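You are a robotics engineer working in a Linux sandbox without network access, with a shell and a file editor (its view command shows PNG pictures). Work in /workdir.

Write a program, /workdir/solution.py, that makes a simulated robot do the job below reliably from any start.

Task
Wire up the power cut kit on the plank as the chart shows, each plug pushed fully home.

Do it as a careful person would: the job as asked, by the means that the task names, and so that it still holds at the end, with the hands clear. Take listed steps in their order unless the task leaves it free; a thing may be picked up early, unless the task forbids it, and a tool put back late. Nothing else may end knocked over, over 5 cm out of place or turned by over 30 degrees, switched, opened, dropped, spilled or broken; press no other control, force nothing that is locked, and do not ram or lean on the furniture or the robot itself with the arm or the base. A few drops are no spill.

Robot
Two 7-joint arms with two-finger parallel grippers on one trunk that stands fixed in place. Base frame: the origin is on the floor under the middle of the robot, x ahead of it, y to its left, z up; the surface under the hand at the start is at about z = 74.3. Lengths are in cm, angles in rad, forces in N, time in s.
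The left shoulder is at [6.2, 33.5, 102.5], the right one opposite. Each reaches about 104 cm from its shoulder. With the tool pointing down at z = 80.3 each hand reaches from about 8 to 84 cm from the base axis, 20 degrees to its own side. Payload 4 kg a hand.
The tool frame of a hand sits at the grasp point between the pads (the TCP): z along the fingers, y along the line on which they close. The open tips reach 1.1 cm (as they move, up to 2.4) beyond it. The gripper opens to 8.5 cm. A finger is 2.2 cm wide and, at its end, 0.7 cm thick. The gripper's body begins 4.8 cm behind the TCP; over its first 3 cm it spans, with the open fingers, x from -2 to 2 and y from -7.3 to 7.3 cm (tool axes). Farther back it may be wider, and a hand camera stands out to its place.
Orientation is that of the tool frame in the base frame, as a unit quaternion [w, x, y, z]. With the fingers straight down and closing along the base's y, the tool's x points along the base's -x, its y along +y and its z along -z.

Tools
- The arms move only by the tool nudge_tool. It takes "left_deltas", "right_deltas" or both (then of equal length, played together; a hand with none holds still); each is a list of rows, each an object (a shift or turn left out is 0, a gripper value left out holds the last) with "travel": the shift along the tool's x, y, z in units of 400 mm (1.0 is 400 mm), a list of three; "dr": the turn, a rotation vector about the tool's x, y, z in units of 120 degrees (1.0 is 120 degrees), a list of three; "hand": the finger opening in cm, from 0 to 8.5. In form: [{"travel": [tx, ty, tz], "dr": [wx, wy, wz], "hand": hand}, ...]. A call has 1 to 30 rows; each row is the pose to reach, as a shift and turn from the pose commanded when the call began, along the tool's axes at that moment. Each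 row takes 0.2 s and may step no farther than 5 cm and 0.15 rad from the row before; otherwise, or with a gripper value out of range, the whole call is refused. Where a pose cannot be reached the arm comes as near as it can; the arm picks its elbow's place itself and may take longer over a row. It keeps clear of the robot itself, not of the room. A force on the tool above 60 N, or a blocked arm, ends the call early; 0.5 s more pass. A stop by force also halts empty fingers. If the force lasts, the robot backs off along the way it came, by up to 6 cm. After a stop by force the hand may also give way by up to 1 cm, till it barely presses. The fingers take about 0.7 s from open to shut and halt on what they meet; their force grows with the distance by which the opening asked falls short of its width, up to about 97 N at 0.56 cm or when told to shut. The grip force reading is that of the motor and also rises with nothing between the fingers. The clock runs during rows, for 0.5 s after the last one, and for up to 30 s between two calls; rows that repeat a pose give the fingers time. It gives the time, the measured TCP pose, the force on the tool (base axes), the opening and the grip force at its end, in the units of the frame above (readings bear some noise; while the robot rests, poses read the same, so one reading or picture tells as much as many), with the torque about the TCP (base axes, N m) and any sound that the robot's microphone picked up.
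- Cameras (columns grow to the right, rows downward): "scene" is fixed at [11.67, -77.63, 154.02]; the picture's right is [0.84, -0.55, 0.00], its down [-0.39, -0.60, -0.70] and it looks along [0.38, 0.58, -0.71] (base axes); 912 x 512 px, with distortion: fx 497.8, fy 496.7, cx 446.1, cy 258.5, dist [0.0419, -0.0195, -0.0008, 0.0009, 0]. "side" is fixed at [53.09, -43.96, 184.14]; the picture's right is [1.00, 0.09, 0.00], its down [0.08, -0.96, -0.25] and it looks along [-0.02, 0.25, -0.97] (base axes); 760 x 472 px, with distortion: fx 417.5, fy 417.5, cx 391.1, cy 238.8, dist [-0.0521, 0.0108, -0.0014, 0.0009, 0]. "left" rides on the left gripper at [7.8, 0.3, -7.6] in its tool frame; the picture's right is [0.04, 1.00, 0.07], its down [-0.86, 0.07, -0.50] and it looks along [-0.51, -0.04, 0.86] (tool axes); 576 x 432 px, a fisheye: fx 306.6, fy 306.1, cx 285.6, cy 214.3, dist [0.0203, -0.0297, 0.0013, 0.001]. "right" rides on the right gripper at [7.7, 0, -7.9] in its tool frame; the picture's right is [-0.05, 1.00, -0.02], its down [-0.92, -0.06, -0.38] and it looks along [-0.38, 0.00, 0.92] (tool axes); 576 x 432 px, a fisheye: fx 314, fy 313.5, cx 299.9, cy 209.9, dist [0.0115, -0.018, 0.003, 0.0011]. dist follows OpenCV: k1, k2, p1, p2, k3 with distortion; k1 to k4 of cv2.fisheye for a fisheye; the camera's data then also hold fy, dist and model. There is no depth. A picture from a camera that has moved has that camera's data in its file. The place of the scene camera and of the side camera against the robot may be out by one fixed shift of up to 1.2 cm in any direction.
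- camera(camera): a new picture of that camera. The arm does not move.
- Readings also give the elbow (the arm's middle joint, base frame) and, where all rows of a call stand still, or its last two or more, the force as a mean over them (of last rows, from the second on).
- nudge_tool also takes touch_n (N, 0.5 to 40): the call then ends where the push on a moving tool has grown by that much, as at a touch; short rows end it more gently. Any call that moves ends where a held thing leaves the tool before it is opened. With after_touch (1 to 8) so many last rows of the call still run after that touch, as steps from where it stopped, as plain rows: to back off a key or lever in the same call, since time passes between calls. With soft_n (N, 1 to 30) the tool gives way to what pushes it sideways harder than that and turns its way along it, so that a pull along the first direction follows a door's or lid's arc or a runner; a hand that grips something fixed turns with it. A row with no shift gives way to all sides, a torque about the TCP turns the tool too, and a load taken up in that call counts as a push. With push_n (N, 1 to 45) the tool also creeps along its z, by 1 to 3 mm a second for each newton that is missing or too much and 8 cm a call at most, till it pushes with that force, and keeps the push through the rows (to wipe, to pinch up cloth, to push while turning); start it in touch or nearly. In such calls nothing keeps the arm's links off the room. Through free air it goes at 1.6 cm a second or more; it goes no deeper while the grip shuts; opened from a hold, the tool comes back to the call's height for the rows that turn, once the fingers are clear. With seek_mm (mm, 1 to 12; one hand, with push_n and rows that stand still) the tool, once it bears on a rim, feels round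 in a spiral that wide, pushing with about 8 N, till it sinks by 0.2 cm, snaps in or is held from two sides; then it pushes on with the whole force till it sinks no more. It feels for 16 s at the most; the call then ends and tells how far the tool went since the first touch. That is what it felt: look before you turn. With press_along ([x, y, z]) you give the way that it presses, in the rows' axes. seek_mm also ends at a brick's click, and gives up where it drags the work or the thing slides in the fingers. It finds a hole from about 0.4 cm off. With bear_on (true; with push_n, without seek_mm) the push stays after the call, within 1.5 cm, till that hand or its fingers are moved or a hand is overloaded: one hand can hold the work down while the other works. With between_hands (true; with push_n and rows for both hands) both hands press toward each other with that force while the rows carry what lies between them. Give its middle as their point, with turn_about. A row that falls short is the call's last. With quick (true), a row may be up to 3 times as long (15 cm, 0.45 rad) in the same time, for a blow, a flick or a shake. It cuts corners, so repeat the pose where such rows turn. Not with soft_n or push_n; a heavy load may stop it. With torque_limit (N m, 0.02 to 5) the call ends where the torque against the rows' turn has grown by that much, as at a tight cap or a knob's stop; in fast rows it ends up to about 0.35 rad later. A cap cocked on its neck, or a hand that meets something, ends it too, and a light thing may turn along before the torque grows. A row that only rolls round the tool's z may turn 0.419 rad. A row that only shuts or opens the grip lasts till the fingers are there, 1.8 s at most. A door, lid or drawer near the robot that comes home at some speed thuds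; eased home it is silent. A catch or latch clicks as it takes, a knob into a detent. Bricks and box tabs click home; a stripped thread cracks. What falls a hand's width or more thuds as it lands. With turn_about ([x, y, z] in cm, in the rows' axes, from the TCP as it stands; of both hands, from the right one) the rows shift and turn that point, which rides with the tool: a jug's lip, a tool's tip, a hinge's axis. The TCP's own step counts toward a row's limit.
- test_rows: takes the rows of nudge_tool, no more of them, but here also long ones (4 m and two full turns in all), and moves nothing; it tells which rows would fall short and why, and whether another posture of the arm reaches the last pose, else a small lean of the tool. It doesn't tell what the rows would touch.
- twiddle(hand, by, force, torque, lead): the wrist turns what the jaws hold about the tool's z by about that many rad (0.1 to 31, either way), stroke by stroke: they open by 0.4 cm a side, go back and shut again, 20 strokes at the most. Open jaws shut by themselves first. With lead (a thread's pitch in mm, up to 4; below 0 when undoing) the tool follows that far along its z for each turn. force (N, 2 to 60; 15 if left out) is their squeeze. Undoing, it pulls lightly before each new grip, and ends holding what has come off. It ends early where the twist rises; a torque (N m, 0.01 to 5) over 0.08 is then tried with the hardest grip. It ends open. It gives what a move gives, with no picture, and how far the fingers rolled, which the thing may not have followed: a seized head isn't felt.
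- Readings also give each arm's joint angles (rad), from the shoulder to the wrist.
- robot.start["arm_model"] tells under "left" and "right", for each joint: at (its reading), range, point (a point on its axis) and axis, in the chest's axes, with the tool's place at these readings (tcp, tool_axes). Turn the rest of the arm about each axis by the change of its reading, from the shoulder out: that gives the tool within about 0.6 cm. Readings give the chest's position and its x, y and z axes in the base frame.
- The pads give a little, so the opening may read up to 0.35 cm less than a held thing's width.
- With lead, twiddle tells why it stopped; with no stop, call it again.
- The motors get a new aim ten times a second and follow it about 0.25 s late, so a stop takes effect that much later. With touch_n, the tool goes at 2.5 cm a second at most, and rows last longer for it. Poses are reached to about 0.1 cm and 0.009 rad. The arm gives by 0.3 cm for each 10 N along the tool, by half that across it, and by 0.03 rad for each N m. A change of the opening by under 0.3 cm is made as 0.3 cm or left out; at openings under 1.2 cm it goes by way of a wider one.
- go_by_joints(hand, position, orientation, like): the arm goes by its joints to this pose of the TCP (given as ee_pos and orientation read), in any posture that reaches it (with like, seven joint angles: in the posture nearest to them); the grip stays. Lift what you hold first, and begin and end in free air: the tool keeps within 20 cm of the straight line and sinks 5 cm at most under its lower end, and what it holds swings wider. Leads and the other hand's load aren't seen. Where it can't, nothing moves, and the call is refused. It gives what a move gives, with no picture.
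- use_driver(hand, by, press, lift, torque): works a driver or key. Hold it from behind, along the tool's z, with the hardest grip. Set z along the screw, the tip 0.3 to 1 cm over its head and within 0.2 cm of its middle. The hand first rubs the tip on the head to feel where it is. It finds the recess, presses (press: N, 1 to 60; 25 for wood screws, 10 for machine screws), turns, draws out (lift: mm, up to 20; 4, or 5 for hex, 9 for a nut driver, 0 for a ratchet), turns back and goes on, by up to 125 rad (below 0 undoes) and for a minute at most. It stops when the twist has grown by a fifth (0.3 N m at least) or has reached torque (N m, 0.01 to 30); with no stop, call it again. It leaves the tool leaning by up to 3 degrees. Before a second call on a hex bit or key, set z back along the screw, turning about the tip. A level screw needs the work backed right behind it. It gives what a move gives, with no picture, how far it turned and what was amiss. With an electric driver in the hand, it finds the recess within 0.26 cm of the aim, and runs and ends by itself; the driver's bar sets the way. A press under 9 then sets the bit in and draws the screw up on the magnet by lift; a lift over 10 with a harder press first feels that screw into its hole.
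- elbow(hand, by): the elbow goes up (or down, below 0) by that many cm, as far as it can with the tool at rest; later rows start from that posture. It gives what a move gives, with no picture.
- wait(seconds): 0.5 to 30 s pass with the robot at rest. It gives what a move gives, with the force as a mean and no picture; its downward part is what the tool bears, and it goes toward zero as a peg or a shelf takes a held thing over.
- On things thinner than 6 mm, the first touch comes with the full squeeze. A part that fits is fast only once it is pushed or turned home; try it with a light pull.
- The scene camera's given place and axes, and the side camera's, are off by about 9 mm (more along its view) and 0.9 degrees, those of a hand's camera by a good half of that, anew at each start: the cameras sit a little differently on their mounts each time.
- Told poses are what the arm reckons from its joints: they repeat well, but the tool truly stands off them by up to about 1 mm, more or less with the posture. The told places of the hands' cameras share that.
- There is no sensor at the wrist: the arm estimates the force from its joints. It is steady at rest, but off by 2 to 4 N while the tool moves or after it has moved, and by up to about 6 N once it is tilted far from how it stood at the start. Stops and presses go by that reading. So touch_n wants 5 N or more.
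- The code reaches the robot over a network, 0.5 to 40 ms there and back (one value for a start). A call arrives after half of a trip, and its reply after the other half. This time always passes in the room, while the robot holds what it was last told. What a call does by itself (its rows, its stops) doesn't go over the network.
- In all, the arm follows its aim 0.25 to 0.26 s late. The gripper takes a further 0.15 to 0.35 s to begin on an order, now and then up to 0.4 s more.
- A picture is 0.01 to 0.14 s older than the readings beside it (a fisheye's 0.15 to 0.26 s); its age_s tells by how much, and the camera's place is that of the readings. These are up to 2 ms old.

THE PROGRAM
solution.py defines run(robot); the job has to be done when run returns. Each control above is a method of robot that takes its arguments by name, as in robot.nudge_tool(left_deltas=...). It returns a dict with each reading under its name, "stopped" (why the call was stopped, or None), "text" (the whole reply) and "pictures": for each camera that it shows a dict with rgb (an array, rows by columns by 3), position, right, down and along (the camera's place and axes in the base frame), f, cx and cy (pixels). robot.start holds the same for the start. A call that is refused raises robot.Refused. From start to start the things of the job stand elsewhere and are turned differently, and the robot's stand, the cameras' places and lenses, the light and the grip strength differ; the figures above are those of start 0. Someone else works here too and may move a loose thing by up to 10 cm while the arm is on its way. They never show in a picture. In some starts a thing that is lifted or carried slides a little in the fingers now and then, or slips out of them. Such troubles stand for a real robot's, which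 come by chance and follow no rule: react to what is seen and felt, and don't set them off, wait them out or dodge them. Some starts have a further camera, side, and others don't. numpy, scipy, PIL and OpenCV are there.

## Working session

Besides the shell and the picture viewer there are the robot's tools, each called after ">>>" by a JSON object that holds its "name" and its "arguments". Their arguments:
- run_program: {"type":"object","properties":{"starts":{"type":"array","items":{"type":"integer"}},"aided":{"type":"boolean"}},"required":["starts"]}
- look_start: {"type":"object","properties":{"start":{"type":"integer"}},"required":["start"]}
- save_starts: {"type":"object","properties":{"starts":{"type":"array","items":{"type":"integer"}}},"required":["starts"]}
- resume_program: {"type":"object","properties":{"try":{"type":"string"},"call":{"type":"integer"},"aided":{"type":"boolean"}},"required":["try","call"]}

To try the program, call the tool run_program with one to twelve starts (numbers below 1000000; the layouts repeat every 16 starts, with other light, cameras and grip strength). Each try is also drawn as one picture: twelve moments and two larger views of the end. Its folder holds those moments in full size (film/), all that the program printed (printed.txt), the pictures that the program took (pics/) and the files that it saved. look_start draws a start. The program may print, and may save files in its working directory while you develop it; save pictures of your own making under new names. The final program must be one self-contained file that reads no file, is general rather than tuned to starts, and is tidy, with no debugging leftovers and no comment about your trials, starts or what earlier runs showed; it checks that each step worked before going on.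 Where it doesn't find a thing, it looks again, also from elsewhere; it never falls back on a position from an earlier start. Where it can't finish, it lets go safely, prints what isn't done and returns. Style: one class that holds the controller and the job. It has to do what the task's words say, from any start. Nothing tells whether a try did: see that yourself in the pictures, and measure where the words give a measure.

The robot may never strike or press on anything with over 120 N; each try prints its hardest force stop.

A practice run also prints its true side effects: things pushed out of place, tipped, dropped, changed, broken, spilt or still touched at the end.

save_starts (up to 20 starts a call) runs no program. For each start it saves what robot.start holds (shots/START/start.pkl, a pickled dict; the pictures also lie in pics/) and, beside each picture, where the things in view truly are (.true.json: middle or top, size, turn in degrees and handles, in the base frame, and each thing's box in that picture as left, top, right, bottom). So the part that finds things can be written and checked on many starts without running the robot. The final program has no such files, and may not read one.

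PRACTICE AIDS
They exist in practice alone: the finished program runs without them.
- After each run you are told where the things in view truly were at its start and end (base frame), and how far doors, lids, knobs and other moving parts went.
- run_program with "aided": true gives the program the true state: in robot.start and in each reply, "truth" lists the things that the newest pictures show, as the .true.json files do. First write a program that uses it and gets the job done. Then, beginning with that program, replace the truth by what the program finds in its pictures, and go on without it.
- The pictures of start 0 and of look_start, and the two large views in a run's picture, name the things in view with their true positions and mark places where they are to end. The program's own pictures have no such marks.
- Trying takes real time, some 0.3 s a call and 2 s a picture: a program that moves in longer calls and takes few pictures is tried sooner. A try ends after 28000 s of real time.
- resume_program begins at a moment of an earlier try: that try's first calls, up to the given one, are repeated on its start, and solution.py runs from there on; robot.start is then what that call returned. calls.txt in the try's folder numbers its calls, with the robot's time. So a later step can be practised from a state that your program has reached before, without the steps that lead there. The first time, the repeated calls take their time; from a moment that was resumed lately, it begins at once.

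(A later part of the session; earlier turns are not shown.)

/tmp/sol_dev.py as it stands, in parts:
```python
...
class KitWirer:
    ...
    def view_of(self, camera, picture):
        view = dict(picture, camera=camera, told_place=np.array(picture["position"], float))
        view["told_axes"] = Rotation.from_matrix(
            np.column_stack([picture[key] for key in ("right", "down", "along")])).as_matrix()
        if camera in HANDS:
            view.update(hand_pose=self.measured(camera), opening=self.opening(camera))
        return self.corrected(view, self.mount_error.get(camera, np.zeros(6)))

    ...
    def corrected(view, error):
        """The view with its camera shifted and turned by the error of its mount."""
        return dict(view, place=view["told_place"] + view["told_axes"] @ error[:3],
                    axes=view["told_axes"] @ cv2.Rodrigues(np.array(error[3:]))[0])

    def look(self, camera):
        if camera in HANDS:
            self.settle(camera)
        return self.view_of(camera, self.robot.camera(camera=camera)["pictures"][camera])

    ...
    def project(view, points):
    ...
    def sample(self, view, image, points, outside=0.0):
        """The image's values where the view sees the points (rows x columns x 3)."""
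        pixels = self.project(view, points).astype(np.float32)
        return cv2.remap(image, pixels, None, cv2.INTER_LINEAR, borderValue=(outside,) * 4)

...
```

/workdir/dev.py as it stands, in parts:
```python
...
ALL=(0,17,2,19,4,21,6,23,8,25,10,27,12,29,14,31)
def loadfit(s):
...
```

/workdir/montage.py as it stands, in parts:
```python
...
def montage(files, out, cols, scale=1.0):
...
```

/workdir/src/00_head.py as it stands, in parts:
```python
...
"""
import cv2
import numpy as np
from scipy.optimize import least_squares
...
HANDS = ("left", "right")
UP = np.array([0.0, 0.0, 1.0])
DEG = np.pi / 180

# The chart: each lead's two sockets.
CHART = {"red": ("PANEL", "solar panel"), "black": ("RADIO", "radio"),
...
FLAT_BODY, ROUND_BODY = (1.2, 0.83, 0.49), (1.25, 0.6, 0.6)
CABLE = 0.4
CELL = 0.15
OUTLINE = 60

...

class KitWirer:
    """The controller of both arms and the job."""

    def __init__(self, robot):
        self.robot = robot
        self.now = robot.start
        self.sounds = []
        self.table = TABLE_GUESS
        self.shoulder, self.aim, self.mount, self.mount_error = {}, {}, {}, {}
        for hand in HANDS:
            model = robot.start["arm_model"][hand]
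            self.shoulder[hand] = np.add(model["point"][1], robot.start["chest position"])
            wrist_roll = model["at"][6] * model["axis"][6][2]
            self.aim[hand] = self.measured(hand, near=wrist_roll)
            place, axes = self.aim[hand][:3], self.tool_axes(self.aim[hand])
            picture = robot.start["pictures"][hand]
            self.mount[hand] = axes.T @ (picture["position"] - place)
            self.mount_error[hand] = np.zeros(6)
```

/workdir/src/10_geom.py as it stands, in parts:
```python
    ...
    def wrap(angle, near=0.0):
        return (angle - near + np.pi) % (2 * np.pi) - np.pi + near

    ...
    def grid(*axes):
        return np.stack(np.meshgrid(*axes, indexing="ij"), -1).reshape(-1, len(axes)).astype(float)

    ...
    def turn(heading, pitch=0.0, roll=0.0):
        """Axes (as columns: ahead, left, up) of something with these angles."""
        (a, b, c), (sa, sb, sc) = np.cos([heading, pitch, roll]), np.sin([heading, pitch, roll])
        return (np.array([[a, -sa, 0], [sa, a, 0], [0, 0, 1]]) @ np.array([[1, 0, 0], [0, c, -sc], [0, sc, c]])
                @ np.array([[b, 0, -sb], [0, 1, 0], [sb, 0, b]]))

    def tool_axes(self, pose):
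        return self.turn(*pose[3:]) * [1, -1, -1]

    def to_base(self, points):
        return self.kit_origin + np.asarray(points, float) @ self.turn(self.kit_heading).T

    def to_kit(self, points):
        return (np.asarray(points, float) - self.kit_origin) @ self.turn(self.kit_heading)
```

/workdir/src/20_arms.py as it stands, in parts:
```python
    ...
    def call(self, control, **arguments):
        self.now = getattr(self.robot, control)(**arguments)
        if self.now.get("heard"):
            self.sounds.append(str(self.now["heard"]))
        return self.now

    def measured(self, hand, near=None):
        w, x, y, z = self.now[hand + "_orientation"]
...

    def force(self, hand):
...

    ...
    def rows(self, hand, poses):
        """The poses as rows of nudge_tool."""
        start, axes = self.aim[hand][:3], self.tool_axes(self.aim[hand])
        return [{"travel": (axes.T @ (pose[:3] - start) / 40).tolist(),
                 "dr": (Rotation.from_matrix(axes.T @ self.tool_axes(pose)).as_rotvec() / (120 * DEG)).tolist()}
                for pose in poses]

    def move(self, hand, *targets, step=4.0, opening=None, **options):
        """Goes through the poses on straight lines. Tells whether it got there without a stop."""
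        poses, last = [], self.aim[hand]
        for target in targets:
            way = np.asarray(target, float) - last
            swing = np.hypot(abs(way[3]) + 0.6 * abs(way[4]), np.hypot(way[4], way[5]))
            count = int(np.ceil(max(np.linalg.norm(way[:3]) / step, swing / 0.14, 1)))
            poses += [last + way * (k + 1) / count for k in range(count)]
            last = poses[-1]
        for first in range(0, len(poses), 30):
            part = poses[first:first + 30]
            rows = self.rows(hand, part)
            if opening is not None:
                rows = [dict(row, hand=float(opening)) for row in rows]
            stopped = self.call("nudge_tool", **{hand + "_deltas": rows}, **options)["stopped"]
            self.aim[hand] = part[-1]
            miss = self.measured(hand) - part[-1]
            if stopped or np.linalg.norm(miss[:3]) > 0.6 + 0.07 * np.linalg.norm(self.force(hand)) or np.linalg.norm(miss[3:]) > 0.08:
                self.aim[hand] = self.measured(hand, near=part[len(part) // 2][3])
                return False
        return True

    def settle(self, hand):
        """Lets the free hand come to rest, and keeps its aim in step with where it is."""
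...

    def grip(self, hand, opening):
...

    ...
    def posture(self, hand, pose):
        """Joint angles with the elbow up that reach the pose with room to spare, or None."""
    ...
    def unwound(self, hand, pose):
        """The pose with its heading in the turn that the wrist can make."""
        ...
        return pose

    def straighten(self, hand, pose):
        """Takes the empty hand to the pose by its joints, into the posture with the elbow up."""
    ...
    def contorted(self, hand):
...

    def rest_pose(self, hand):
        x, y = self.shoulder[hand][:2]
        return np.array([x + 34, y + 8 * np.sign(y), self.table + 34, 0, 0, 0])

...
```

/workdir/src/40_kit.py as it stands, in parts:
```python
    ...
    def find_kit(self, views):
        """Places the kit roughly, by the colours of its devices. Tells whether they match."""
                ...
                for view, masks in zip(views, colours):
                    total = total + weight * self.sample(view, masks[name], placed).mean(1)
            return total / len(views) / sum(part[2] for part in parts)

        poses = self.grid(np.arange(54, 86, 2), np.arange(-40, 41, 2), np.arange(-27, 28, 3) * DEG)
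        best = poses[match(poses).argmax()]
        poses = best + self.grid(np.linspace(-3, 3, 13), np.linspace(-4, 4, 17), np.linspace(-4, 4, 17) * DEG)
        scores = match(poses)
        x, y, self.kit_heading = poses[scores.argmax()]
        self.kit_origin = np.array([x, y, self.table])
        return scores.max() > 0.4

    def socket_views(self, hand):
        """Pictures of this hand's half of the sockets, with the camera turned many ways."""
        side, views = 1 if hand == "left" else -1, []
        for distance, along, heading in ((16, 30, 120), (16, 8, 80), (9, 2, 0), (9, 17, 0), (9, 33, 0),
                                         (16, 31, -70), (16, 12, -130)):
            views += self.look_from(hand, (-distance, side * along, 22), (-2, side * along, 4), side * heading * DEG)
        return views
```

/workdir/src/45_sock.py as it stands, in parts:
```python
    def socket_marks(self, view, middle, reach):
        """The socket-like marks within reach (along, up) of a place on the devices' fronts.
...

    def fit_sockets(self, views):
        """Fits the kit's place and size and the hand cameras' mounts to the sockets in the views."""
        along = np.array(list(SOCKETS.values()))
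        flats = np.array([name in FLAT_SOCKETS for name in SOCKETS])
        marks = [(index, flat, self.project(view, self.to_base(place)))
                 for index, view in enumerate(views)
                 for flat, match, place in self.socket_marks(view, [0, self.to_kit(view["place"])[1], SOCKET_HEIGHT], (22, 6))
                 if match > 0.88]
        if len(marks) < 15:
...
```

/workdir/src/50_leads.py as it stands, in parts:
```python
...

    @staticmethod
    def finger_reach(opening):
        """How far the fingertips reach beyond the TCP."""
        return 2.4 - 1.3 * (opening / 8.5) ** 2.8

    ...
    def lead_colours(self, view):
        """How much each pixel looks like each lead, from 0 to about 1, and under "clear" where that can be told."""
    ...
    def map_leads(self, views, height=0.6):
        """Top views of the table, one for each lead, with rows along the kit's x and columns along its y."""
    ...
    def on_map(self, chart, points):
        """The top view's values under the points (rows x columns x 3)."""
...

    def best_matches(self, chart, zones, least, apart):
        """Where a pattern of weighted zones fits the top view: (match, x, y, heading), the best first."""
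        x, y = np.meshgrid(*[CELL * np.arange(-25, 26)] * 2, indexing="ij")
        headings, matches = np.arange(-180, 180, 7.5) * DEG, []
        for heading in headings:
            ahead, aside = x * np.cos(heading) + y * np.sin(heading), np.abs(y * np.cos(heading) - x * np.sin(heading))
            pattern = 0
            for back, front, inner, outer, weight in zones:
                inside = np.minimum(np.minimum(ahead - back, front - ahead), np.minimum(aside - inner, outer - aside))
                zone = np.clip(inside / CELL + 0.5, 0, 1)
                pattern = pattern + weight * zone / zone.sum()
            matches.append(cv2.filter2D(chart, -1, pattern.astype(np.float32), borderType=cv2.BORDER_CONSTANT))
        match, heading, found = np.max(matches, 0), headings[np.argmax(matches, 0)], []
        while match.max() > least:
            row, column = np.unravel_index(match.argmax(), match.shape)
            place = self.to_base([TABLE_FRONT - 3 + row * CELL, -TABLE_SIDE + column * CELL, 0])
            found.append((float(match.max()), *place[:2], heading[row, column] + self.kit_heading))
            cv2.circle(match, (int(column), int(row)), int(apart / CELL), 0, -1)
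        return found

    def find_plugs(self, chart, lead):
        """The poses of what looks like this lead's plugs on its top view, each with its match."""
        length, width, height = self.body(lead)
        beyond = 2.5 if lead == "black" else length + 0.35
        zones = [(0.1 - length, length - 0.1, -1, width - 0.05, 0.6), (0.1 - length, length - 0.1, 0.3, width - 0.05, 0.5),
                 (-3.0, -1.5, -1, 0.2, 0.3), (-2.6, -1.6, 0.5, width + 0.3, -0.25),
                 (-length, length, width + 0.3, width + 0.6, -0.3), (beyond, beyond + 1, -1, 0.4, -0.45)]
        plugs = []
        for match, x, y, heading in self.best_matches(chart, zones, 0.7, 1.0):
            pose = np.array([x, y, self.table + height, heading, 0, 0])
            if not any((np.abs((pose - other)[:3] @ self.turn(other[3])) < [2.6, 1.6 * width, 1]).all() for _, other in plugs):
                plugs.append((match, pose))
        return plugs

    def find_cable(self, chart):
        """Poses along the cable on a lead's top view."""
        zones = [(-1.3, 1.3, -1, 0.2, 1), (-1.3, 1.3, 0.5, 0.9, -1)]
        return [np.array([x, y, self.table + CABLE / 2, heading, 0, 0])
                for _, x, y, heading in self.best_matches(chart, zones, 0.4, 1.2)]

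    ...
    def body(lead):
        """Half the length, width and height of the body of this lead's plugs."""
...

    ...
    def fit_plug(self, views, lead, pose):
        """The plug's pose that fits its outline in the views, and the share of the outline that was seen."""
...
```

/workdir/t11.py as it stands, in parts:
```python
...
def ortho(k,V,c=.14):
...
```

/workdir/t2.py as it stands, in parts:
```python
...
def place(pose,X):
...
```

```bash
cd /workdir; cp -r src src_v0; python3 - <<'E'
import re
def sub(f,a,b,n=1):
    s=open(f).read(); assert a in s,(f,a); open(f,'w').write(s.replace(a,b) if n==0 else s.replace(a,b,n))
f='src/00_head.py'
s=open(f).read()
i,j=s.index('# The chart:'),s.index('class KitWirer')
s=s[:i]+'''# The chart: each lead's two sockets, the left one first.
CHART = {"red": ("solar panel", "PANEL"), "black": ("radio", "RADIO"),
         "yellow": ("PHONES", "phone dock"), "green": ("LAMP 1", "green lamp"),
         "blue": ("LAMP 2", "blue lamp")}
LEAD_OF = {name: lead for lead, names in CHART.items() for name in names}

# The leads: hue, its spread and the colour's strength; half the length, width and height of a plug's body.
LEAD_TINTS = {"red": (0, 25, 0.45), "yellow": (52, 22, 0.6), "green": (135, 45, 0.25), "blue": (222, 35, 0.45)}
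FLAT_LEADS = ("black", "yellow")
FLAT_BODY, ROUND_BODY = (1.2, 0.83, 0.49), (1.25, 0.6, 0.6)
TIP_LENGTH = 2.22  # from the middle of the body
CABLE = 0.4

# The kit's build: each socket's place along the plank, and boxes (front, right, back, left, top) round its parts.
SOCKETS = {"solar panel": 37.7, "radio": 24.1, "PANEL": 9.0, "RADIO": 4.5, "PHONES": 0.0,
           "LAMP 1": -4.5, "LAMP 2": -9.0, "phone dock": -19.7, "green lamp": -30.3, "blue lamp": -40.6}
SOCKET_HEIGHT = 4.75
KIT_BOXES = np.array([(-1.3, -48, 12, 46, 1.7), (0, 33.5, 7, 41.5, 7.5), (1.5, 30, 13, 45, 12), (4, 30, 13, 45, 16),
                      (8, 30, 13, 45, 20), (0, 16, 6, 26.5, 11.8), (3, 15, 5, 18.5, 24), (0, -12.2, 11, 12.2, 11.4),
                      (4, -8, 8, 8, 14), (0, -23.5, 9, -15.5, 10.7), (0, -33.8, 7, -27, 9), (1.2, -33, 6, -27.6, 16),
                      (0, -44.3, 7, -37.4, 9), (1.2, -43.5, 6, -38, 16), (21, -65, 40, 65, 60)])
TABLE_GUESS = 74.3
PLANK_FRONT, TABLE_FRONT, TABLE_SIDE = -1.8, -30.0, 62.5

# The hand: balls (x, y, z, radius in the tool frame) round its body, wrist and camera.
HAND_BALLS = np.array([(0, -4.4, -6.3, 2.3), (0, 4.4, -6.3, 2.3), (0, 0, -6.5, 3), (0, 0, -10.5, 4.4),
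                       (0, 0, -15, 4.7), (0, 0, -20, 4.7), (0, 0, -25, 5), (0, 0, -31, 6),
                       (7.8, 0, -7.7, 2.5), (5, 0, -10, 2.5), (5, -2.5, -18, 3), (5, 2.5, -18, 3)])
FINGER_WIDTH, FINGER_THICKNESS, FINGER_REACH = 2.2, 0.7, 2.4
WIDE_OPEN = 8.5
WRIST_LENGTH = 31.0
WRIST_REACH = (27.0, 72.0)
SIGHT_LINE = 12 * DEG  # off the fingers' direction, where the camera sees past them

# The grasp for plugging in: the hand's lean, and the TCP's place from the middle of the plug's body.
LEAN = 30 * DEG
GRASP_OFFSET = np.array([-1.3, 0, 2.1])

CELL = 0.15  # of the top views
OUTLINE = 60  # points on a plug's outline
ROUNDS = 60


'''+s[j:]
s=s.replace('''        self.sounds = []
''','''        self.sounds = []
        self.plugged = set()
        self.setbacks = {lead: [] for lead in CHART}
        self.kit_origin = None
        self.kit_views = []
''')
open(f,'w').write(s)

open('src/10_geom.py','a').write('''    def shifted(self, pose, way):
        """The pose, shifted along the kit's axes."""
        return pose + np.r_[self.turn(self.kit_heading) @ way, 0, 0, 0]

    def at_height(self, pose, height):
        return np.r_[pose[:2], self.table + height, pose[3:]]

    @staticmethod
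    def apart(first, second):
        """The level distance between places or poses."""
        return np.linalg.norm(first[..., :2] - second[..., :2], axis=-1)

    @staticmethod
    def between(poses, step):
        """Small steps through the poses, after the first one."""
        steps = []
        for start, end in zip(poses, poses[1:]):
            way = end - start
            swing = np.hypot(abs(way[3]) + 0.6 * abs(way[4]), np.hypot(way[4], way[5]))
            count = int(np.ceil(max(np.linalg.norm(way[:3]) / step, swing / 0.14, 1)))
            steps += [start + way * (k + 1) / count for k in range(count)]
        return steps

    def clearance(self, pose, opening):
        """How far the hand stays from the kit."""
        if self.kit_origin is None:
            return np.inf
        fingers = [(0, side * (opening / 2 + out), z, radius)
                   for side in (-1, 1) for out, z, radius in ((0, 1.5, 1.1), (0.5, -1, 1.5), (1.4, -3.5, 2))]
        balls = np.r_[HAND_BALLS, fingers]
        places = self.to_kit(pose[:3] + balls[:, :3] @ self.tool_axes(pose).T)[:, None]
        nearest = np.clip(places, np.pad(KIT_BOXES[:, :2], ((0, 0), (0, 1))), KIT_BOXES[:, 2:])
        return (np.linalg.norm(places - nearest, axis=2) - balls[:, 3:]).min()

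    def free_way(self, poses, opening):
        return all(self.clearance(pose, opening) > 0.3 for pose in self.between(poses, 2))

    def fingertips(self, pose, opening, width=0.0):
        """Points that the ends of the fingers sweep as they shut from the opening to the width."""
        aside = np.linspace(width / 2, opening / 2 + FINGER_THICKNESS, 8)
        points = self.grid(np.linspace(-0.5, 0.5, 11) * FINGER_WIDTH, np.r_[-aside, aside], [FINGER_REACH])
        return pose[:3] + points @ self.tool_axes(pose).T

    def off_table(self, pose, opening, gap=0.09):
        """The pose, raised as far as the fingertips need to keep the gap to the table."""
        lowest = self.fingertips(pose, opening)[:, 2].min()
        return self.shifted(pose, UP * max(self.table + gap - lowest, 0))

''')

f='src/20_arms.py'
s=open(f).read()
i,j=s.index('        poses, last = [], self.aim[hand]'),s.index('        for first in range(0, len(poses), 30)')
s=s[:i]+'        poses = self.between([self.aim[hand], *targets], step)\n'+s[j:]
i=s.index('    def rest_pose')
s=s[:i]+'''    def reachable(self, hand, pose, opening):
        return self.clearance(pose, opening) > 0.5 and self.posture(hand, pose) is not None

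    def nearest_hands(self, place):
        return sorted(HANDS, key=lambda hand: self.apart(self.shoulder[hand], place))

    def rest_pose(self, hand):
        x, y = self.shoulder[hand][:2]
        return np.array([x + 30, y + 14 * np.sign(y), self.table + 34, 0, 0, 0])

    def park(self, hand):
        pose = self.rest_pose(hand)
        if np.abs(self.aim[hand] - pose).max() < 2 and abs(self.aim[hand][3]) < 0.1:
            return
        self.move(hand, *self.over_the_top(hand, pose), step=4.8)
        if self.contorted(hand):
            self.straighten(hand, pose)

    def over_the_top(self, hand, pose):
        """A way for the empty hand to the pose, above the leads and clear of the kit."""
        for height in (11, 16, 22, 28):
            way = [self.at_height(end, max(height, end[2] - self.table)) for end in (self.aim[hand], pose)]
            if self.free_way(way, WIDE_OPEN):
                break
        return way + [pose]

    def travel(self, hand, pose, opening):
        """Takes the empty hand to the pose, with the other hand out of its way."""
        self.park(HANDS[hand == "left"])
        for last_try in (False, True):
            rise, *way = self.over_the_top(hand, pose)
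            if rise[2] > self.aim[hand][2] + 1:
                self.move(hand, rise)
            if self.move(hand, *way, step=4.8, opening=opening) and (last_try or not self.contorted(hand)):
                return True
            self.park(hand)
        return False

    def looking_at(self, hand, place, target, heading):
        """The hand pose that shows the target to its camera at the place; all in the kit frame."""
        way = np.subtract(target, place) @ self.turn(heading)
        lean = np.arcsin(way[0] / np.linalg.norm(way)) + SIGHT_LINE
        pose = np.r_[self.to_base(place), self.kit_heading + heading, lean, np.arctan2(way[1], -way[2])]
        pose[:3] -= self.tool_axes(pose) @ self.mount[hand]
        return self.unwound(hand, pose)

    def look_from(self, hand, place, target, *headings):
        """A list with the picture taken from there at the first heading that serves; empty if none does."""
        for heading in headings:
            pose = self.looking_at(hand, place, target, heading)
            if self.reachable(hand, pose, WIDE_OPEN) and self.travel(hand, pose, WIDE_OPEN):
                return [self.look(hand)]
        return []

'''
open(f,'w').write(s)

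f='src/40_kit.py'
s=open(f).read()
s=s[:s.index('    def socket_views')]
s=s.replace('''        x, y, self.kit_heading = poses[scores.argmax()]
        self.kit_origin = np.array([x, y, self.table])
        return scores.max() > 0.4
''','''        if scores.max() < 0.4:
            return False
        x, y, self.kit_heading = poses[scores.argmax()]
        self.kit_origin = np.array([x, y, self.table])
        return True
''')
open(f,'w').write(s.rstrip('\n')+'\n')

f='src/45_sock.py'
s=open(f).read()
s=s[:s.index('    def fit_sockets')]+'''    def view_sockets(self, hand, place, along, heading):
        """Adds a view of the sockets to those of the kit."""
        for view in self.look_from(hand, place, (-2, along, 4), heading):
            view["marks"] = [(flat, self.project(view, self.to_base(mark)))
                             for flat, match, mark in self.socket_marks(view, [0, along, SOCKET_HEIGHT], (22, 6)) if match > 0.88]
            self.kit_views.append(view)

    def fit_sockets(self):
        """Fits the kit's place and size and the hand cameras' mounts to the sockets in its views."""
        along = np.array(list(SOCKETS.values()))
        flats = np.array([LEAD_OF[name] in FLAT_LEADS for name in SOCKETS])
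        marks = [(index, *mark) for index, view in enumerate(self.kit_views) for mark in view["marks"]]
        if len(marks) < 15:
            return False
        seen_in, seen_flat, pixels = map(np.array, zip(*marks))

        def sockets(state):
            places = np.c_[0 * along, along * state[4], 0 * along] + state[17:].reshape(-1, 3)
            return state[:3] + places @ self.turn(state[3]).T

        def mounts(state):
            return dict(zip(HANDS, state[5:17].reshape(2, 6)))

        def misses(state):
            places, errors = sockets(state), mounts(state)
            shown = np.array([self.project(self.corrected(view, errors[view["camera"]]), places) for view in self.kit_views])
            return shown[seen_in] - pixels[:, None]

        def gaps(state):
            return np.linalg.norm(misses(state), axis=2) + 1e3 * (seen_flat[:, None] != flats)

        start = np.r_[self.kit_origin + SOCKET_HEIGHT * UP, self.kit_heading, 0.99, np.zeros(12 + 3 * len(along))]
        trials = start + np.pad(self.grid(np.arange(-3, 4), np.arange(-6, 7), [-1, 0, 1]), ((0, 0), (0, len(start) - 3)))
        state = min(trials, key=lambda trial: np.minimum(gaps(trial).min(1), 30).sum())
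        slack = np.r_[9, 9, 9, 1, 0.1, ([0.5] * 3 + [0.02] * 3) * 2, [0.08, 0.25, 0.08] * len(along)]
        for limit in (30, 12, 5, 2.5):
            nearest, kept = gaps(state).argmin(1), np.flatnonzero(gaps(state).min(1) < limit)
            state = least_squares(lambda s: np.r_[misses(s)[kept, nearest[kept]].ravel(), 0.5 * (s - start) / slack],
                                  state, loss="soft_l1", f_scale=limit / 4, x_scale=slack, max_nfev=15).x
        if len(kept) < 0.7 * len(marks) or len(set(nearest[kept])) < 7:
            return False
        self.table, self.kit_heading = state[2] - SOCKET_HEIGHT * state[4], state[3]
        self.kit_origin = np.r_[state[:2], self.table]
        self.mount_error = mounts(state)
        self.socket = dict(zip(SOCKETS, sockets(state)))
        self.sightings = dict(zip(SOCKETS, np.bincount(nearest[kept], minlength=len(SOCKETS))))
        return True

    def measure_kit(self):
        """Views the sockets with both hands' cameras, turned many ways, and fits the kit to them."""
        for hand, side in zip(HANDS, (1, -1)):
            for distance, along, heading in ((16, 30, 120), (16, 8, 80), (9, 2, 0), (9, 17, 0), (9, 33, 0),
                                             (16, 31, -70), (16, 12, -130)):
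                self.view_sockets(hand, (-distance, side * along, 22), side * along, side * heading * DEG)
        return self.fit_sockets()

    def sight_socket(self, name):
        """Looks for a socket that has hardly been seen yet. Tells whether it has been seen."""
        along = self.to_kit(self.socket[name])[1]
        for aside in (-6, 6, 0):
            if self.sightings[name] < 3:
                self.view_sockets(self.nearest_hands(self.socket[name])[0], (-12, along + aside, 20), along, 0)
                self.fit_sockets()
        return self.sightings[name] > 0

    def locate_kit(self):
        views = [self.view_of(camera, picture) for camera, picture in self.robot.start["pictures"].items()]
        for hand in HANDS:
            if not self.straighten(hand, self.rest_pose(hand)):
                self.park(hand)
        for inward in (10, 22, 30):
            if self.find_kit(views) and self.measure_kit():
                return True
            for hand in HANDS:
                pose = self.rest_pose(hand)
                self.move(hand, *self.over_the_top(hand, pose + [6, -inward * np.sign(pose[1]), 4, 0, 20 * DEG, 0]))
            views = [self.look(view["camera"]) for view in views]
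        return self.find_kit(views) and self.measure_kit()
'''
open(f,'w').write(s)

f='src/50_leads.py'
s=open(f).read()
i,j=s.index('    def find_cable'),s.index('    @staticmethod\n    def body(')
s=s[:i]+'''    def trace(self, chart, plug):
        """Poses along the cable behind a plug on its top view, 1 cm apart, each heading toward the plug."""
        poses, bends = [np.r_[plug[:3] - 2 * self.turn(plug[3])[:, 0], plug[3], 0, 0]], np.linspace(-0.8, 0.8, 21)
        while len(poses) < 40:
            headings = poses[-1][3] + bends
            ways = np.c_[np.cos(headings), np.sin(headings), 0 * bends]
            colour = self.on_map(chart, poses[-1][:3] - np.linspace(0.5, 2, 9)[:, None, None] * ways).mean(0)
            best = np.argmax(colour * (1 - 0.6 * bends ** 2))
            if colour[best] < 0.15:
                break
            poses.append(np.r_[poses[-1][:3] - ways[best], headings[best], 0, 0])
        return [self.at_height(pose, CABLE / 2) for pose in poses]

    def occupied(self, views, points, leads=tuple(CHART)):
        """How surely one of the leads is at each point (rows x columns x 3): all views must show it there."""
        seen = [np.full(points.shape[:2], np.nan)]
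        for view in views:
            colours = self.lead_colours(view)
            shown = np.max([colours[lead] - 0.3 * (lead == "black") for lead in leads], 0)
            seen.append(self.sample(view, np.where(colours["clear"] > 0, shown, np.float32("nan")), points, np.nan))
        return np.nan_to_num(np.fmin.reduce(seen))

'''+s[j:]
s=s.replace('self.best_matches(chart, zones, 0.7, 1.0)','self.best_matches(chart, zones, 0.3, 1.0)')
s=s.replace("while match.max() > least:","while match.max() > least and len(found) < 30:")
s=s.replace("return 2.4 - 1.3 * (opening / 8.5) ** 2.8","return FINGER_REACH - 1.3 * (opening / WIDE_OPEN) ** 2.8")
s=s.replace('"""The poses of what looks like this lead\'s plugs on its top view, each with its match."""','"""The poses of this lead\'s ends on its top view, each with its match: about 1 for a plug, less for a bare cable."""')
open(f,'w').write(s)
E
cat > src/60_plan.py <<'E'

    # ------------------------------------------------------------------ planning

    def survey(self):
        """Maps the leads on the table anew."""
        self.views = []
        for hand in sorted(HANDS, key=lambda hand: -self.apart(self.aim[hand], self.rest_pose(hand))):
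            for along in np.array([12, 36]) * (1 if hand == "left" else -1):
                self.views += self.look_from(hand, (-12, along, 36), (-14, along, 0), 0, 0.8, -0.8)
        self.charts = self.map_leads(self.views)

    def loose_ends(self, lead):
        """The ends of the lead that are still to be plugged in: (match, pose, name of its socket)."""
        names = [name for name in CHART[lead] if name not in self.plugged]
        taken = [self.socket[name] for name in CHART[lead] if name in self.plugged]
        ends = []
        for match, pose in self.find_plugs(self.charts[lead], lead) if names else ():
            if match < PLUG_MATCH:
                over_the_edge = self.to_kit(pose[:3] + 3 * self.turn(pose[3])[:, 0])[0] < TABLE_FRONT
                tried = sum(self.apart(pose, place) < 3 for place in self.setbacks[lead])
                match = min(match + 0.3 * over_the_edge, PLUG_MATCH - 0.01) - 0.3 * tried
                match -= sum(self.apart(pose, place) < 8 for place in taken)
            ends.append((match, pose))
        ends = sorted(ends, key=lambda end: -end[0])[:len(names)]
        # The end from which the cable bends to the left belongs in the left socket, or the lead would loop.
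        ends.sort(key=lambda end: end[1][3] - self.trace(self.charts[lead], end[1])[:30][-1][3])
        return [(*end, name) for end, name in zip(ends, names)]

    def crowding(self, views, pose, opening, width):
        """How surely the fingers would meet something on their way down and in to a thing of that width."""
        points = self.fingertips(pose, opening + 0.2, width + 0.55)
        return np.sort(self.occupied(views, points + np.outer([0.15, 0.6], UP)[:, None]).ravel())[-4:].mean()

    def carry_way(self, start, goal, height=CARRY_HEIGHT):
        """A way for a held lead: up, to a lane before the kit, along it while turning, and down."""
        ends = [self.at_height(pose, height) for pose in (start, goal)]
        for lane in (-10, -14, -18):
            way = [ends[0], *(self.shifted(end, [lane - self.to_kit(end[:3])[0], 0, 0]) for end in ends), ends[1]]
            if self.free_way(way, 3):
                break
        return way + [goal]

    def at_socket(self, name, tip, depth, rise=0.0):
        """The hand pose that brings the held plug's tip (in the tool frame) this deep into the socket."""
        pose = np.r_[self.socket[name], self.kit_heading, LEAN + NOSE_UP, 0]
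        pose[:3] -= self.tool_axes(pose) @ tip
        return self.shifted(pose, [depth, 0, rise])

    def plug_grasp(self, hand, plug, opening):
        """The hand pose that takes the plug for plugging it in."""
        pose = np.r_[plug[:3] + self.turn(*plug[3:5]) @ GRASP_OFFSET, plug[3], LEAN + plug[4], 0]
        return self.unwound(hand, self.off_table(pose, opening))

    def tip_in_hand(self, pose, plug):
        return (plug[:3] + TIP_LENGTH * self.turn(*plug[3:5])[:, 0] - pose[:3]) @ self.tool_axes(pose) * [1, 0, 1]

    def plan_plugging(self, views, plug, name):
        """The hand and the opening with which the plug can be taken as it lies and plugged in, or None."""
        width = 2 * self.body(LEAD_OF[name])[1]
        for hand in self.nearest_hands(self.socket[name]):
            grasp = self.plug_grasp(hand, plug, width)
            way = [grasp, *self.carry_way(grasp, self.at_socket(name, self.tip_in_hand(grasp, plug), -STANDOFF))]
            if self.clearance(grasp, width + 1) > 0.5 and all(self.posture(hand, pose) is not None for pose in way):
                for opening in (width + 1.0, width + 0.5):
                    if self.crowding(views, grasp, opening, width) < CROWDED:
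                        return hand, opening
        return None

    def free_spots(self, name, thing, length):
        """Poses in which to lay down the plug, or the cable this length behind it, so that the plug lies free."""
        lead = LEAD_OF[name]
        side = 1 if name == CHART[lead][0] else -1
        heading = self.kit_heading + np.clip(self.wrap(thing[3] - self.kit_heading, side * 0.7), -1.2, 1.2)
        spots = self.to_base(self.grid(np.arange(-22, -10), np.arange(-45, 46), [thing[2] - self.table]))
        plugs = spots + length * self.turn(heading)[:, 0]
        bare = np.max([self.charts[other] - 0.3 * (other == "black") for other in CHART], 0) < 0.3
        room = self.on_map(CELL * cv2.distanceTransform(bare.astype(np.uint8), cv2.DIST_L2, 5), plugs[None])[0]
        merit = (np.minimum(room, 5) - 0.1 * self.apart(spots, thing) - 0.04 * self.apart(plugs, self.socket[name])
                 - 0.02 * (self.to_kit(plugs)[:, 0] + 15) ** 2)
        for other in self.plugged.intersection(CHART[lead]):
            merit -= np.maximum(self.apart(spots, self.socket[other]) + length - LEAD_REACH, 0)
        return np.r_[spots[merit.argmax()], thing[3] + heading - self.wrap(thing[3], self.kit_heading + side * 0.7), 0, 0]

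    def plan_shift(self, views, plug, name, whole):
        """How to move an awkward plug, by its body if it was seen whole or else by its cable.

        Gives the hand, the grasp, the opening and the pose for letting go, or None."""
        lead, holds = LEAD_OF[name], []
        if whole:
            width = 2 * self.body(lead)[1 if abs(plug[5]) < 0.8 else 2]
            holds += [(plug, 0, width, gap) for gap in (0.1, 0.5)]
        for length, pose in enumerate(self.trace(self.charts[lead], plug)[1:16], 3):
            near = self.grid([0], np.linspace(-0.5, 0.5, 9), np.arange(0, 2.5, 0.2)) @ self.turn(pose[3]).T
            if self.occupied(views, pose[:3] + near[None], [lead]).max() > 0.25:
                holds.append((pose, length, 2 * CABLE, 0.06))
        options = []
        for thing, length, width, gap in holds:
            opening = width + 0.9
            upright = np.r_[thing[:2], self.table + gap + FINGER_REACH, thing[3], 0, 0]
            tried = sum(self.apart(thing, place) < 1.5 for place in self.setbacks[lead])
            cost = 20 * max(self.crowding(views, upright, opening, width) - 0.2, 0) + 0.5 * length + 2 * gap + 4 * tried
            options.append((cost, thing, length, opening, gap))
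        for _, thing, length, opening, gap in sorted(options, key=lambda option: option[0]):
            spot = self.free_spots(name, thing, length)
            for slant, hand, back in product((0, 15 * DEG, 28 * DEG), self.nearest_hands(thing), (0, np.pi)):
                across = thing[3] + back - self.kit_heading
                grasp = np.r_[thing[:2], self.table, thing[3] + back, slant * np.cos(across), -slant * np.sin(across)]
                grasp[:3] -= (FINGER_REACH - 0.2) * self.tool_axes(grasp)[:, 2]
                grasp = self.unwound(hand, self.off_table(grasp, opening, gap))
                swing = spot[3] - thing[3]
                goal = np.r_[spot[:3] + self.turn(swing) @ (grasp - thing)[:3] + 0.3 * UP, grasp[3] + swing, grasp[4:]]
                if self.reachable(hand, grasp, opening) and self.reachable(hand, goal, opening):
                    self.setbacks[lead].append(thing)
                    return hand, grasp, opening, goal
        return None

    def next_end(self):
        """The loose end that is best dealt with next: (match, pose, name of its socket), or None."""
        ends = [end for lead in CHART for end in self.loose_ends(lead)]

        def cost(end):
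            match, pose, name = end
            lead, out = LEAD_OF[name], -self.to_kit(pose[:3])[0]
            left, right = (SOCKETS[other] for other in CHART[lead])
            others = [self.to_kit(place[:3]) for _, place, other in ends if LEAD_OF[other] != lead]
            buried = sum(right - 2 < y < left + 2 and x > -18 for x, y, _ in others)
            awkward = match < PLUG_MATCH or self.plan_plugging(self.views, pose, name) is None
            begun = any(other in self.plugged for other in CHART[lead])
            hidden = any(self.sightings[other] == 0 for other in CHART[lead])
            return (2 * awkward + 0.5 * buried + 0.03 * out - 3 * (out > 23) - 6 * begun + 4 * hidden
                    + max(len(self.setbacks[lead]) - 2, 0))

        return min(ends, key=cost, default=None)
E
cat > src/70_work.py <<'E'

    # ------------------------------------------------------------------ handling

    def close_views(self, plug, name):
        """Pictures of a plug from both of its sides, or as near to that as the kit leaves room."""
        target, heading, views = self.to_kit(plug[:3]), plug[3] - self.kit_heading, []
        hands = self.nearest_hands(self.socket[name])
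        hands.sort(key=lambda hand: self.posture(hand, self.plug_grasp(hand, plug, 2)) is None)
        for hand, (aside, height) in product(hands, ((10, 19), (-10, 19), (0, 22), (9, 29), (-9, 29))):
            if len(views) < 2:
                views += self.look_from(hand, target + self.turn(heading) @ [0, aside, height], target, heading, 0)
        return views

    def measure_plug(self, views, lead, guess):
        """The plug's pose as the views show it near the guess, or None."""
        guesses = [guess]
        if lead in FLAT_LEADS:
            guesses.append(np.r_[guess[:2], self.table + FLAT_BODY[1], guess[3], 0, 90 * DEG])
        plug, share = max((self.fit_plug(views, lead, pose) for pose in guesses), key=lambda fit: fit[1])
        if share < 0.5:
            return None
        x, y, z = self.turn(*plug[3:])[:, 0]
        plug[3:5] = np.arctan2(y, x), np.arcsin(z)
        lying = np.r_[plug[:2], self.table + self.body(lead)[2], plug[3], 0, 0]
        return lying if (np.abs(plug - lying) < [1, 1, 0.25, 1, 6 * DEG, 30 * DEG]).all() else plug

    def take(self, hand, grasp):
        """Lowers the hand from above the grasp and shuts it. Tells how far above the grasp it was held up."""
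        self.move(hand, self.shifted(grasp, 1.6 * UP), step=1.5, touch_n=8)
        if not self.move(hand, grasp, step=0.3, touch_n=7):
            self.move(hand, self.shifted(self.aim[hand], 0.1 * UP))
        self.grip(hand, 0)
        return self.measured(hand)[2] - grasp[2]

    def let_go(self, hand):
        self.grip(hand, min(max(self.opening(hand), 0.6) + 1.0, WIDE_OPEN))
        self.settle(hand)
        away = -4 * self.tool_axes(self.aim[hand])[:, 2] + UP
        self.move(hand, self.aim[hand] + np.r_[away, 0, 0, 0], step=1.5)

    def carry(self, hand, goal):
        """Carries what the hand holds to the goal, minding the pull of its cable."""
        return self.move(hand, *self.carry_way(self.aim[hand], goal), step=2.5, touch_n=14) and self.opening(hand) > 0.1

    def lay_down(self, hand):
        """Lowers what the hand holds onto the table just there, clear of the kit, and lets go."""
        if self.opening(hand) > 0.1:
            out = self.to_kit(self.aim[hand][:3])[0]
            above = self.shifted(self.aim[hand], [np.clip(out, -24, -11) - out, 0, 0])
            self.move(hand, above, self.off_table(self.at_height(above, 0), 3, 0.6), step=1.5, touch_n=12)
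        self.let_go(hand)

    def put_at(self, hand, lead, goal):
        """Lays the held lead down at the goal. A flat plug that is held on edge is tipped onto its face."""
        if lead in FLAT_LEADS and abs(self.opening(hand) - 2 * FLAT_BODY[2]) < 0.2:
            tipped = [self.off_table(np.r_[goal[:4], 0, roll], 2, 1.0) for roll in (45 * DEG, -45 * DEG)]
            goal = next((pose for pose in tipped if self.reachable(hand, pose, 3)), goal)
        if self.opening(hand) > 0.1 and not self.carry(hand, goal) and self.aim[hand][2] > goal[2] + 1.5:
            self.lay_down(hand)
        else:
            self.let_go(hand)

    def put_aside(self, hand, name):
        """Lays a plug that is held for plugging in on a free spot."""
        spot = self.free_spots(name, self.at_height(self.aim[hand], 0), 1.3)
        self.put_at(hand, LEAD_OF[name], self.off_table(np.r_[spot[:4], LEAN, 0], 3, 0.5))

    def shift(self, views, plug, name, whole):
        """Moves an awkward plug to where it can be taken well."""
        plan = self.plan_shift(views, plug, name, whole)
        if plan is None:
            self.setbacks[LEAD_OF[name]].append(plug)
            return
        hand, grasp, opening, goal = plan
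        if self.travel(hand, self.shifted(grasp, HOVER * UP), opening):
            self.settle(hand)
            self.take(hand, grasp)
            self.put_at(hand, LEAD_OF[name], goal)

    # ---------------------------------------------------------------- plugging in

    def heard(self, sound):
        return any(sound in text for text in self.sounds)

    def tip_place(self, hand, name, tip):
        """Where the held plug's tip is from the socket's mouth, along the kit's axes."""
        pose = self.measured(hand)
        return (pose[:3] + self.tool_axes(pose) @ tip - self.socket[name]) @ self.turn(self.kit_heading)

    def press(self, hand, rows, push, uphill, **options):
        """Presses toward the sockets, a little uphill because the arm sags under the push."""
        way = self.turn(self.kit_heading) @ [1, 0, uphill] @ self.tool_axes(self.aim[hand])
        self.call("nudge_tool", **{hand + "_deltas": rows}, push_n=push, press_along=way.tolist(), **options)
        self.aim[hand] = self.measured(hand)

    def rock(self, hand, tip, push, angle):
        """Presses the plug in while rocking it about its tip, so that it does not wedge."""
        to_tool = self.tool_axes(self.aim[hand]).T @ self.turn(self.kit_heading)
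        rows = [{"dr": (to_tool @ [0, -np.sin(phase), 0.5 * np.sin(phase / 2)] * angle / (120 * DEG)).tolist()}
                for phase in np.arange(1, 17) * np.pi / 4]
        self.press(hand, rows, push, 0.35, turn_about=tip.tolist())

    def relax(self, hand, free):
        """Gives way until the force on the hand is as it was in free air."""
        for _ in range(3):
            along, aside, up = force = (self.force(hand) - free) @ self.turn(self.kit_heading)
            if np.linalg.norm(force) < 4:
                break
            self.move(hand, self.shifted(self.aim[hand], [0.05 * along, 0.07 * aside, 0.06 * up + 0.018 * along]))
            self.aim[hand] = self.measured(hand)

    def withdraw(self, hand, name, tip, free):
        """Draws the held plug straight out of the socket's mouth."""
        for _ in range(10):
            if self.tip_place(hand, name, tip)[0] < -0.6:
                break
            _, aside, up = (self.force(hand) - free) @ self.turn(self.kit_heading)
            self.move(hand, self.shifted(self.aim[hand], [-0.5, 0.05 * aside, 0.04 * up - 0.1]), step=0.25)
        self.settle(hand)

    def insert(self, hand, name, tip):
        """Pushes the plug, held before its socket, home. Tells whether it snapped in."""
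        mouth = 0.05 if LEAD_OF[name] in FLAT_LEADS else 0.2
        for rise, seek in ((0, False), (0, True), (0.5, True), (-0.5, True)):
            self.settle(hand)
            free = self.force(hand)
            self.sounds = [sound for sound in self.sounds if "snap" not in sound]
            self.move(hand, *(self.at_socket(name, tip, depth, rise) for depth in (-0.7, -0.2)), step=0.4, touch_n=8)
            if seek:
                self.press(hand, [{}] * 3, 10, 0.2, seek_mm=8)
                self.relax(hand, free)
            for push, angle in ((18, 3 * DEG), (27, 5 * DEG), (36, 7 * DEG)):
                self.rock(hand, tip, push, angle)
                self.relax(hand, free)
                if self.heard("snap"):
                    return True
                if self.tip_place(hand, name, tip)[0] < mouth or self.opening(hand) < 0.9:
                    break
            else:
                break
            if self.opening(hand) < 0.9:
                break
            self.withdraw(hand, name, tip, free)
        self.withdraw(hand, name, tip, free)
        return False

    def plug_in(self, views, plug, name, hand, opening):
        """Takes the plug and plugs it in. Tells whether that worked; the hand ends empty either way."""
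        lead = LEAD_OF[name]
        if not self.travel(hand, self.shifted(self.plug_grasp(hand, plug, opening), HOVER * UP), opening):
            return False
        above = self.look(hand)
        if self.occupied([above], plug[None, None, :3], [lead]).max() < 0.3:
            return False
        plug = self.measure_plug(views + [above], lead, plug)
        if plug is None:
            return False
        held_up = self.take(hand, self.plug_grasp(hand, plug, opening))
        if held_up > 0.3 or abs(self.opening(hand) - 2 * self.body(lead)[1]) > 0.2:
            self.put_aside(hand, name)
            return False
        tip = self.tip_in_hand(self.measured(hand), plug)
        if not self.carry(hand, self.at_socket(name, tip, -STANDOFF)):
            self.lay_down(hand)
            return False
        if not self.insert(hand, name, tip):
            self.put_aside(hand, name)
            return False
        self.let_go(hand)
        self.seat_gap(self.look(hand), name)
        return True

    def seat_gap(self, view, name):
        """The gap between the socket and its plug's body in a view from above, or None if no plug is there."""
        lead = LEAD_OF[name]
        home = self.shifted(np.r_[self.socket[name], self.kit_heading, 0, 0], [-self.body(lead)[0], 0, 0])
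        plug, share = self.fit_plug([view], lead, self.shifted(home, [-0.2, 0, 0]))
        return (home - plug)[:3] @ self.turn(self.kit_heading)[:, 0] if share > 0.2 else None

    # ------------------------------------------------------------------- the job

    def work_on(self, match, end, name):
        """Plugs the loose end in, or else moves it to where that can be done."""
        lead = LEAD_OF[name]
        views = self.close_views(end, name) if self.sight_socket(name) else []
        plug = self.measure_plug(views, lead, end) if views and match > 0.6 else None
        stubborn = plug is not None and any(self.apart(plug, place) < 1 for place in self.setbacks[lead])
        fit = plug is not None and not stubborn and abs(plug[4]) < 20 * DEG and (lead not in FLAT_LEADS or abs(plug[5]) < 30 * DEG)
        plan = self.plan_plugging(views, plug, name) if fit else None
        if plan is None:
            self.shift(views, end if plug is None else plug, name, plug is not None)
        elif self.plug_in(views, plug, name, *plan):
            self.plugged.add(name)
        else:
            self.setbacks[lead].append(plug)

    def inspect(self):
        for name in SOCKETS:
            x, y, z = self.to_kit(self.socket[name])
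            for view in self.look_from(self.nearest_hands(self.socket[name])[0], (-2, y, 23), (-2, y, z), 0):
                self.seat_gap(view, name)

    def wire_up(self):
        for _ in range(ROUNDS):
            if len(self.plugged) == len(SOCKETS):
                self.inspect()
                return
            self.survey()
            end = self.next_end()
            if end is not None:
                self.work_on(*end)

    def run(self):
        if self.locate_kit():
            self.wire_up()
        for hand in HANDS:
            self.park(hand)
        for name in SOCKETS:
            if name not in self.plugged:
                print(f"Not done: the {LEAD_OF[name]} lead is not plugged into {name}.")
E
python3 - <<'E'
f='/workdir/src/00_head.py'
s=open(f).read()
s=s.replace('import cv2\n','from itertools import product\n\nimport cv2\n')
s=s.replace('''GRASP_OFFSET = np.array([-1.3, 0, 2.1])
''','''GRASP_OFFSET = np.array([-1.3, 0, 2.1])
NOSE_UP = 3 * DEG  # makes up for the wrist's give under the push
HOVER, CARRY_HEIGHT, STANDOFF = 4.0, 9.0, 1.3
''').replace('''CABLE = 0.4
''','''CABLE = 0.4
LEAD_REACH = 29.0  # from a socket, with slack to spare
''').replace('''ROUNDS = 60''','''PLUG_MATCH = 0.9  # the least match of a plug on a top view
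CROWDED = 0.4  # the least colour that counts as something in the fingers' way
ROUNDS = 60''')
open(f,'w').write(s)
E
cat > t13.py <<'E'
from t11 import *
import time,sys
ims=[]
for s in ALL:
    k,D=loadfit(s); k.views=D['survey']; k.charts=k.map_leads(k.views); im=ortho(k,k.views,.15)
    if not hasattr(k,'socket'): k.socket={n:k.to_base([0,u,4.75]) for n,u in SOCKETS.items()}
    k.sightings=dict.fromkeys(SOCKETS,3)
    px=lambda p:(int((62-k.to_kit(p[:3])[1])/.15),int((6-k.to_kit(p[:3])[0])/.15))
    t0=time.time(); nx=k.next_end(); out='%d %.1f next %s |'%(s,time.time()-t0,nx[2])
    for l in CHART:
        for m,p,n in k.loose_ends(l):
            pl=k.plan_plugging(k.views,p,n); w=2*k.body(l)[1]
            for q in k.trace(k.charts[l],p)[:30]: cv2.circle(im,px(q),1,(255,255,255) if n==CHART[l][0] else (255,0,255),-1)
            cv2.putText(im,'LR'[n!=CHART[l][0]]+('' if pl else '!'),px(p),0,.5,(255,255,255),1)
            if not pl:
                g=k.plug_grasp('left',p,w); t0=time.time(); sh=k.plan_shift(k.views,p,n,True)
                out+=' %s cl%.1f cr%.2f %s %.1fs;'%(n,k.clearance(g,w+1),k.crowding(k.views,g,w+.5,w),'none' if sh is None else (sh[0][0],(sh[1][4:]/DEG).round().tolist()),time.time()-t0)
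                if sh: cv2.arrowedLine(im,px(sh[1]),px(sh[3]),(0,255,255),1)
    print(out); cv2.putText(im,str(s),(5,20),0,.6,(0,0,255),2); ims.append(im)
montage(ims[:8],'v/a.png',2); montage(ims[8:],'v/b.png',2)
E
python3 t13.py
```

```text
0 2.0 next RADIO | solar panel cl0.0 cr0.99 ('r', [2.0, 15.0]) 0.1s; PANEL cl3.9 cr0.95 ('r', [0.0, 0.0]) 0.1s; PHONES cl14.7 cr0.45 ('r', [0.0, 0.0]) 0.1s; phone dock cl13.1 cr0.41 ('r', [0.0, 0.0]) 0.1s; LAMP 1 cl1.8 cr0.77 ('r', [0.0, 0.0]) 0.1s; green lamp cl6.0 cr0.55 ('r', [0.0, 0.0]) 0.1s; LAMP 2 cl12.9 cr0.46 ('r', [0.0, 0.0]) 0.1s;
17 1.7 next RADIO | PANEL cl5.1 cr1.00 ('l', [0.0, 0.0]) 0.1s; LAMP 1 cl1.0 cr0.72 ('r', [0.0, 0.0]) 0.1s; LAMP 2 cl3.2 cr0.72 ('l', [0.0, 0.0]) 0.1s; blue lamp cl-2.5 cr0.37 ('l', [12.0, 25.0]) 0.1s;
2 1.8 next radio | RADIO cl19.1 cr0.45 ('l', [0.0, 0.0]) 0.1s; green lamp cl20.6 cr0.49 ('r', [0.0, 0.0]) 0.1s;
19 1.7 next phone dock | solar panel cl-0.1 cr0.48 ('l', [8.0, 13.0]) 0.1s; LAMP 2 cl0.5 cr1.00 ('r', [-2.0, -15.0]) 0.1s; blue lamp cl-1.7 cr1.00 ('r', [-3.0, -15.0]) 0.1s;
4 1.9 next RADIO | LAMP 2 cl6.9 cr0.50 ('r', [0.0, 0.0]) 0.1s; blue lamp cl2.1 cr0.44 ('r', [0.0, 0.0]) 0.1s;
21 1.8 next green lamp | solar panel cl-1.3 cr0.38 ('l', [7.0, 13.0]) 0.1s; PANEL cl-1.0 cr0.31 ('l', [7.0, 27.0]) 0.1s;
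6 1.9 next RADIO | radio cl9.8 cr0.60 ('l', [0.0, 0.0]) 0.1s; LAMP 1 cl7.8 cr1.00 ('r', [0.0, 0.0]) 0.1s; green lamp cl6.8 cr1.00 ('r', [0.0, 0.0]) 0.1s; blue lamp cl-2.7 cr0.09 ('l', [-13.0, -7.0]) 0.1s;
23 1.8 next green lamp | RADIO cl22.8 cr0.00 ('l', [0.0, 0.0]) 0.0s;
8 1.9 next RADIO | LAMP 1 cl17.4 cr0.60 ('r', [0.0, 0.0]) 0.0s; green lamp cl15.0 cr0.66 ('r', [0.0, 0.0]) 0.0s;
25 1.9 next radio | LAMP 1 cl-3.5 cr0.68 ('r', [22.0, -17.0]) 0.1s; LAMP 2 cl5.0 cr0.40 ('r', [0.0, 0.0]) 0.1s;
10 2.0 next PANEL | solar panel cl-1.3 cr0.08 ('l', [0.0, 15.0]) 0.1s; phone dock cl10.0 cr1.04 ('l', [0.0, 0.0]) 0.1s; LAMP 1 cl12.5 cr0.91 ('r', [0.0, 0.0]) 0.1s; green lamp cl11.8 cr0.93 ('r', [0.0, 0.0]) 0.1s;
27 2.1 next green lamp | RADIO cl21.0 cr0.42 ('l', [0.0, 0.0]) 0.1s; PHONES cl10.0 cr1.00 ('l', [0.0, 0.0]) 0.1s; phone dock cl8.4 cr0.57 ('r', [0.0, 0.0]) 0.1s; LAMP 2 cl4.5 cr1.00 ('r', [0.0, 0.0]) 0.1s; blue lamp cl1.8 cr0.98 ('r', [0.0, 0.0]) 0.1s;
12 2.1 next green lamp | LAMP 2 cl2.2 cr0.76 ('r', [0.0, 0.0]) 0.2s; blue lamp cl-3.3 cr0.11 ('r', [-11.0, -11.0]) 0.0s;
29 2.1 next PHONES | radio cl4.7 cr0.68 ('l', [0.0, 0.0]) 0.1s; RADIO cl8.4 cr0.28 ('l', [0.0, 0.0]) 0.1s; LAMP 1 cl0.6 cr0.57 ('r', [0.0, 0.0]) 0.1s; LAMP 2 cl-0.3 cr0.60 ('r', [0.0, 0.0]) 0.1s; blue lamp cl0.6 cr0.54 ('r', [0.0, 0.0]) 0.1s;
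14 2.0 next PHONES | solar panel cl-2.1 cr0.27 ('l', [7.0, 27.0]) 0.1s; radio cl-0.5 cr0.01 ('l', [0.0, 15.0]) 0.1s; phone dock cl16.4 cr0.52 ('r', [0.0, 0.0]) 0.1s; LAMP 1 cl10.1 cr0.96 ('r', [0.0, 0.0]) 0.1s; green lamp cl12.7 cr1.13 ('r', [0.0, 0.0]) 0.1s; LAMP 2 cl-1.6 cr0.16 ('r', [-4.0, -14.0]) 0.1s; blue lamp cl-2.3 cr0.43 ('r', [-4.0, -28.0]) 0.1s;
31 2.0 next solar panel | PHONES cl11.4 cr0.82 ('l', [0.0, 0.0]) 0.1s; phone dock cl11.5 cr0.91 ('l', [0.0, 0.0]) 0.1s; LAMP 2 cl-2.3 cr0.04 ('l', [-6.0, -14.0]) 0.1s; blue lamp cl-2.3 cr0.76 ('r', [-16.0, -23.0]) 0.1s;
```

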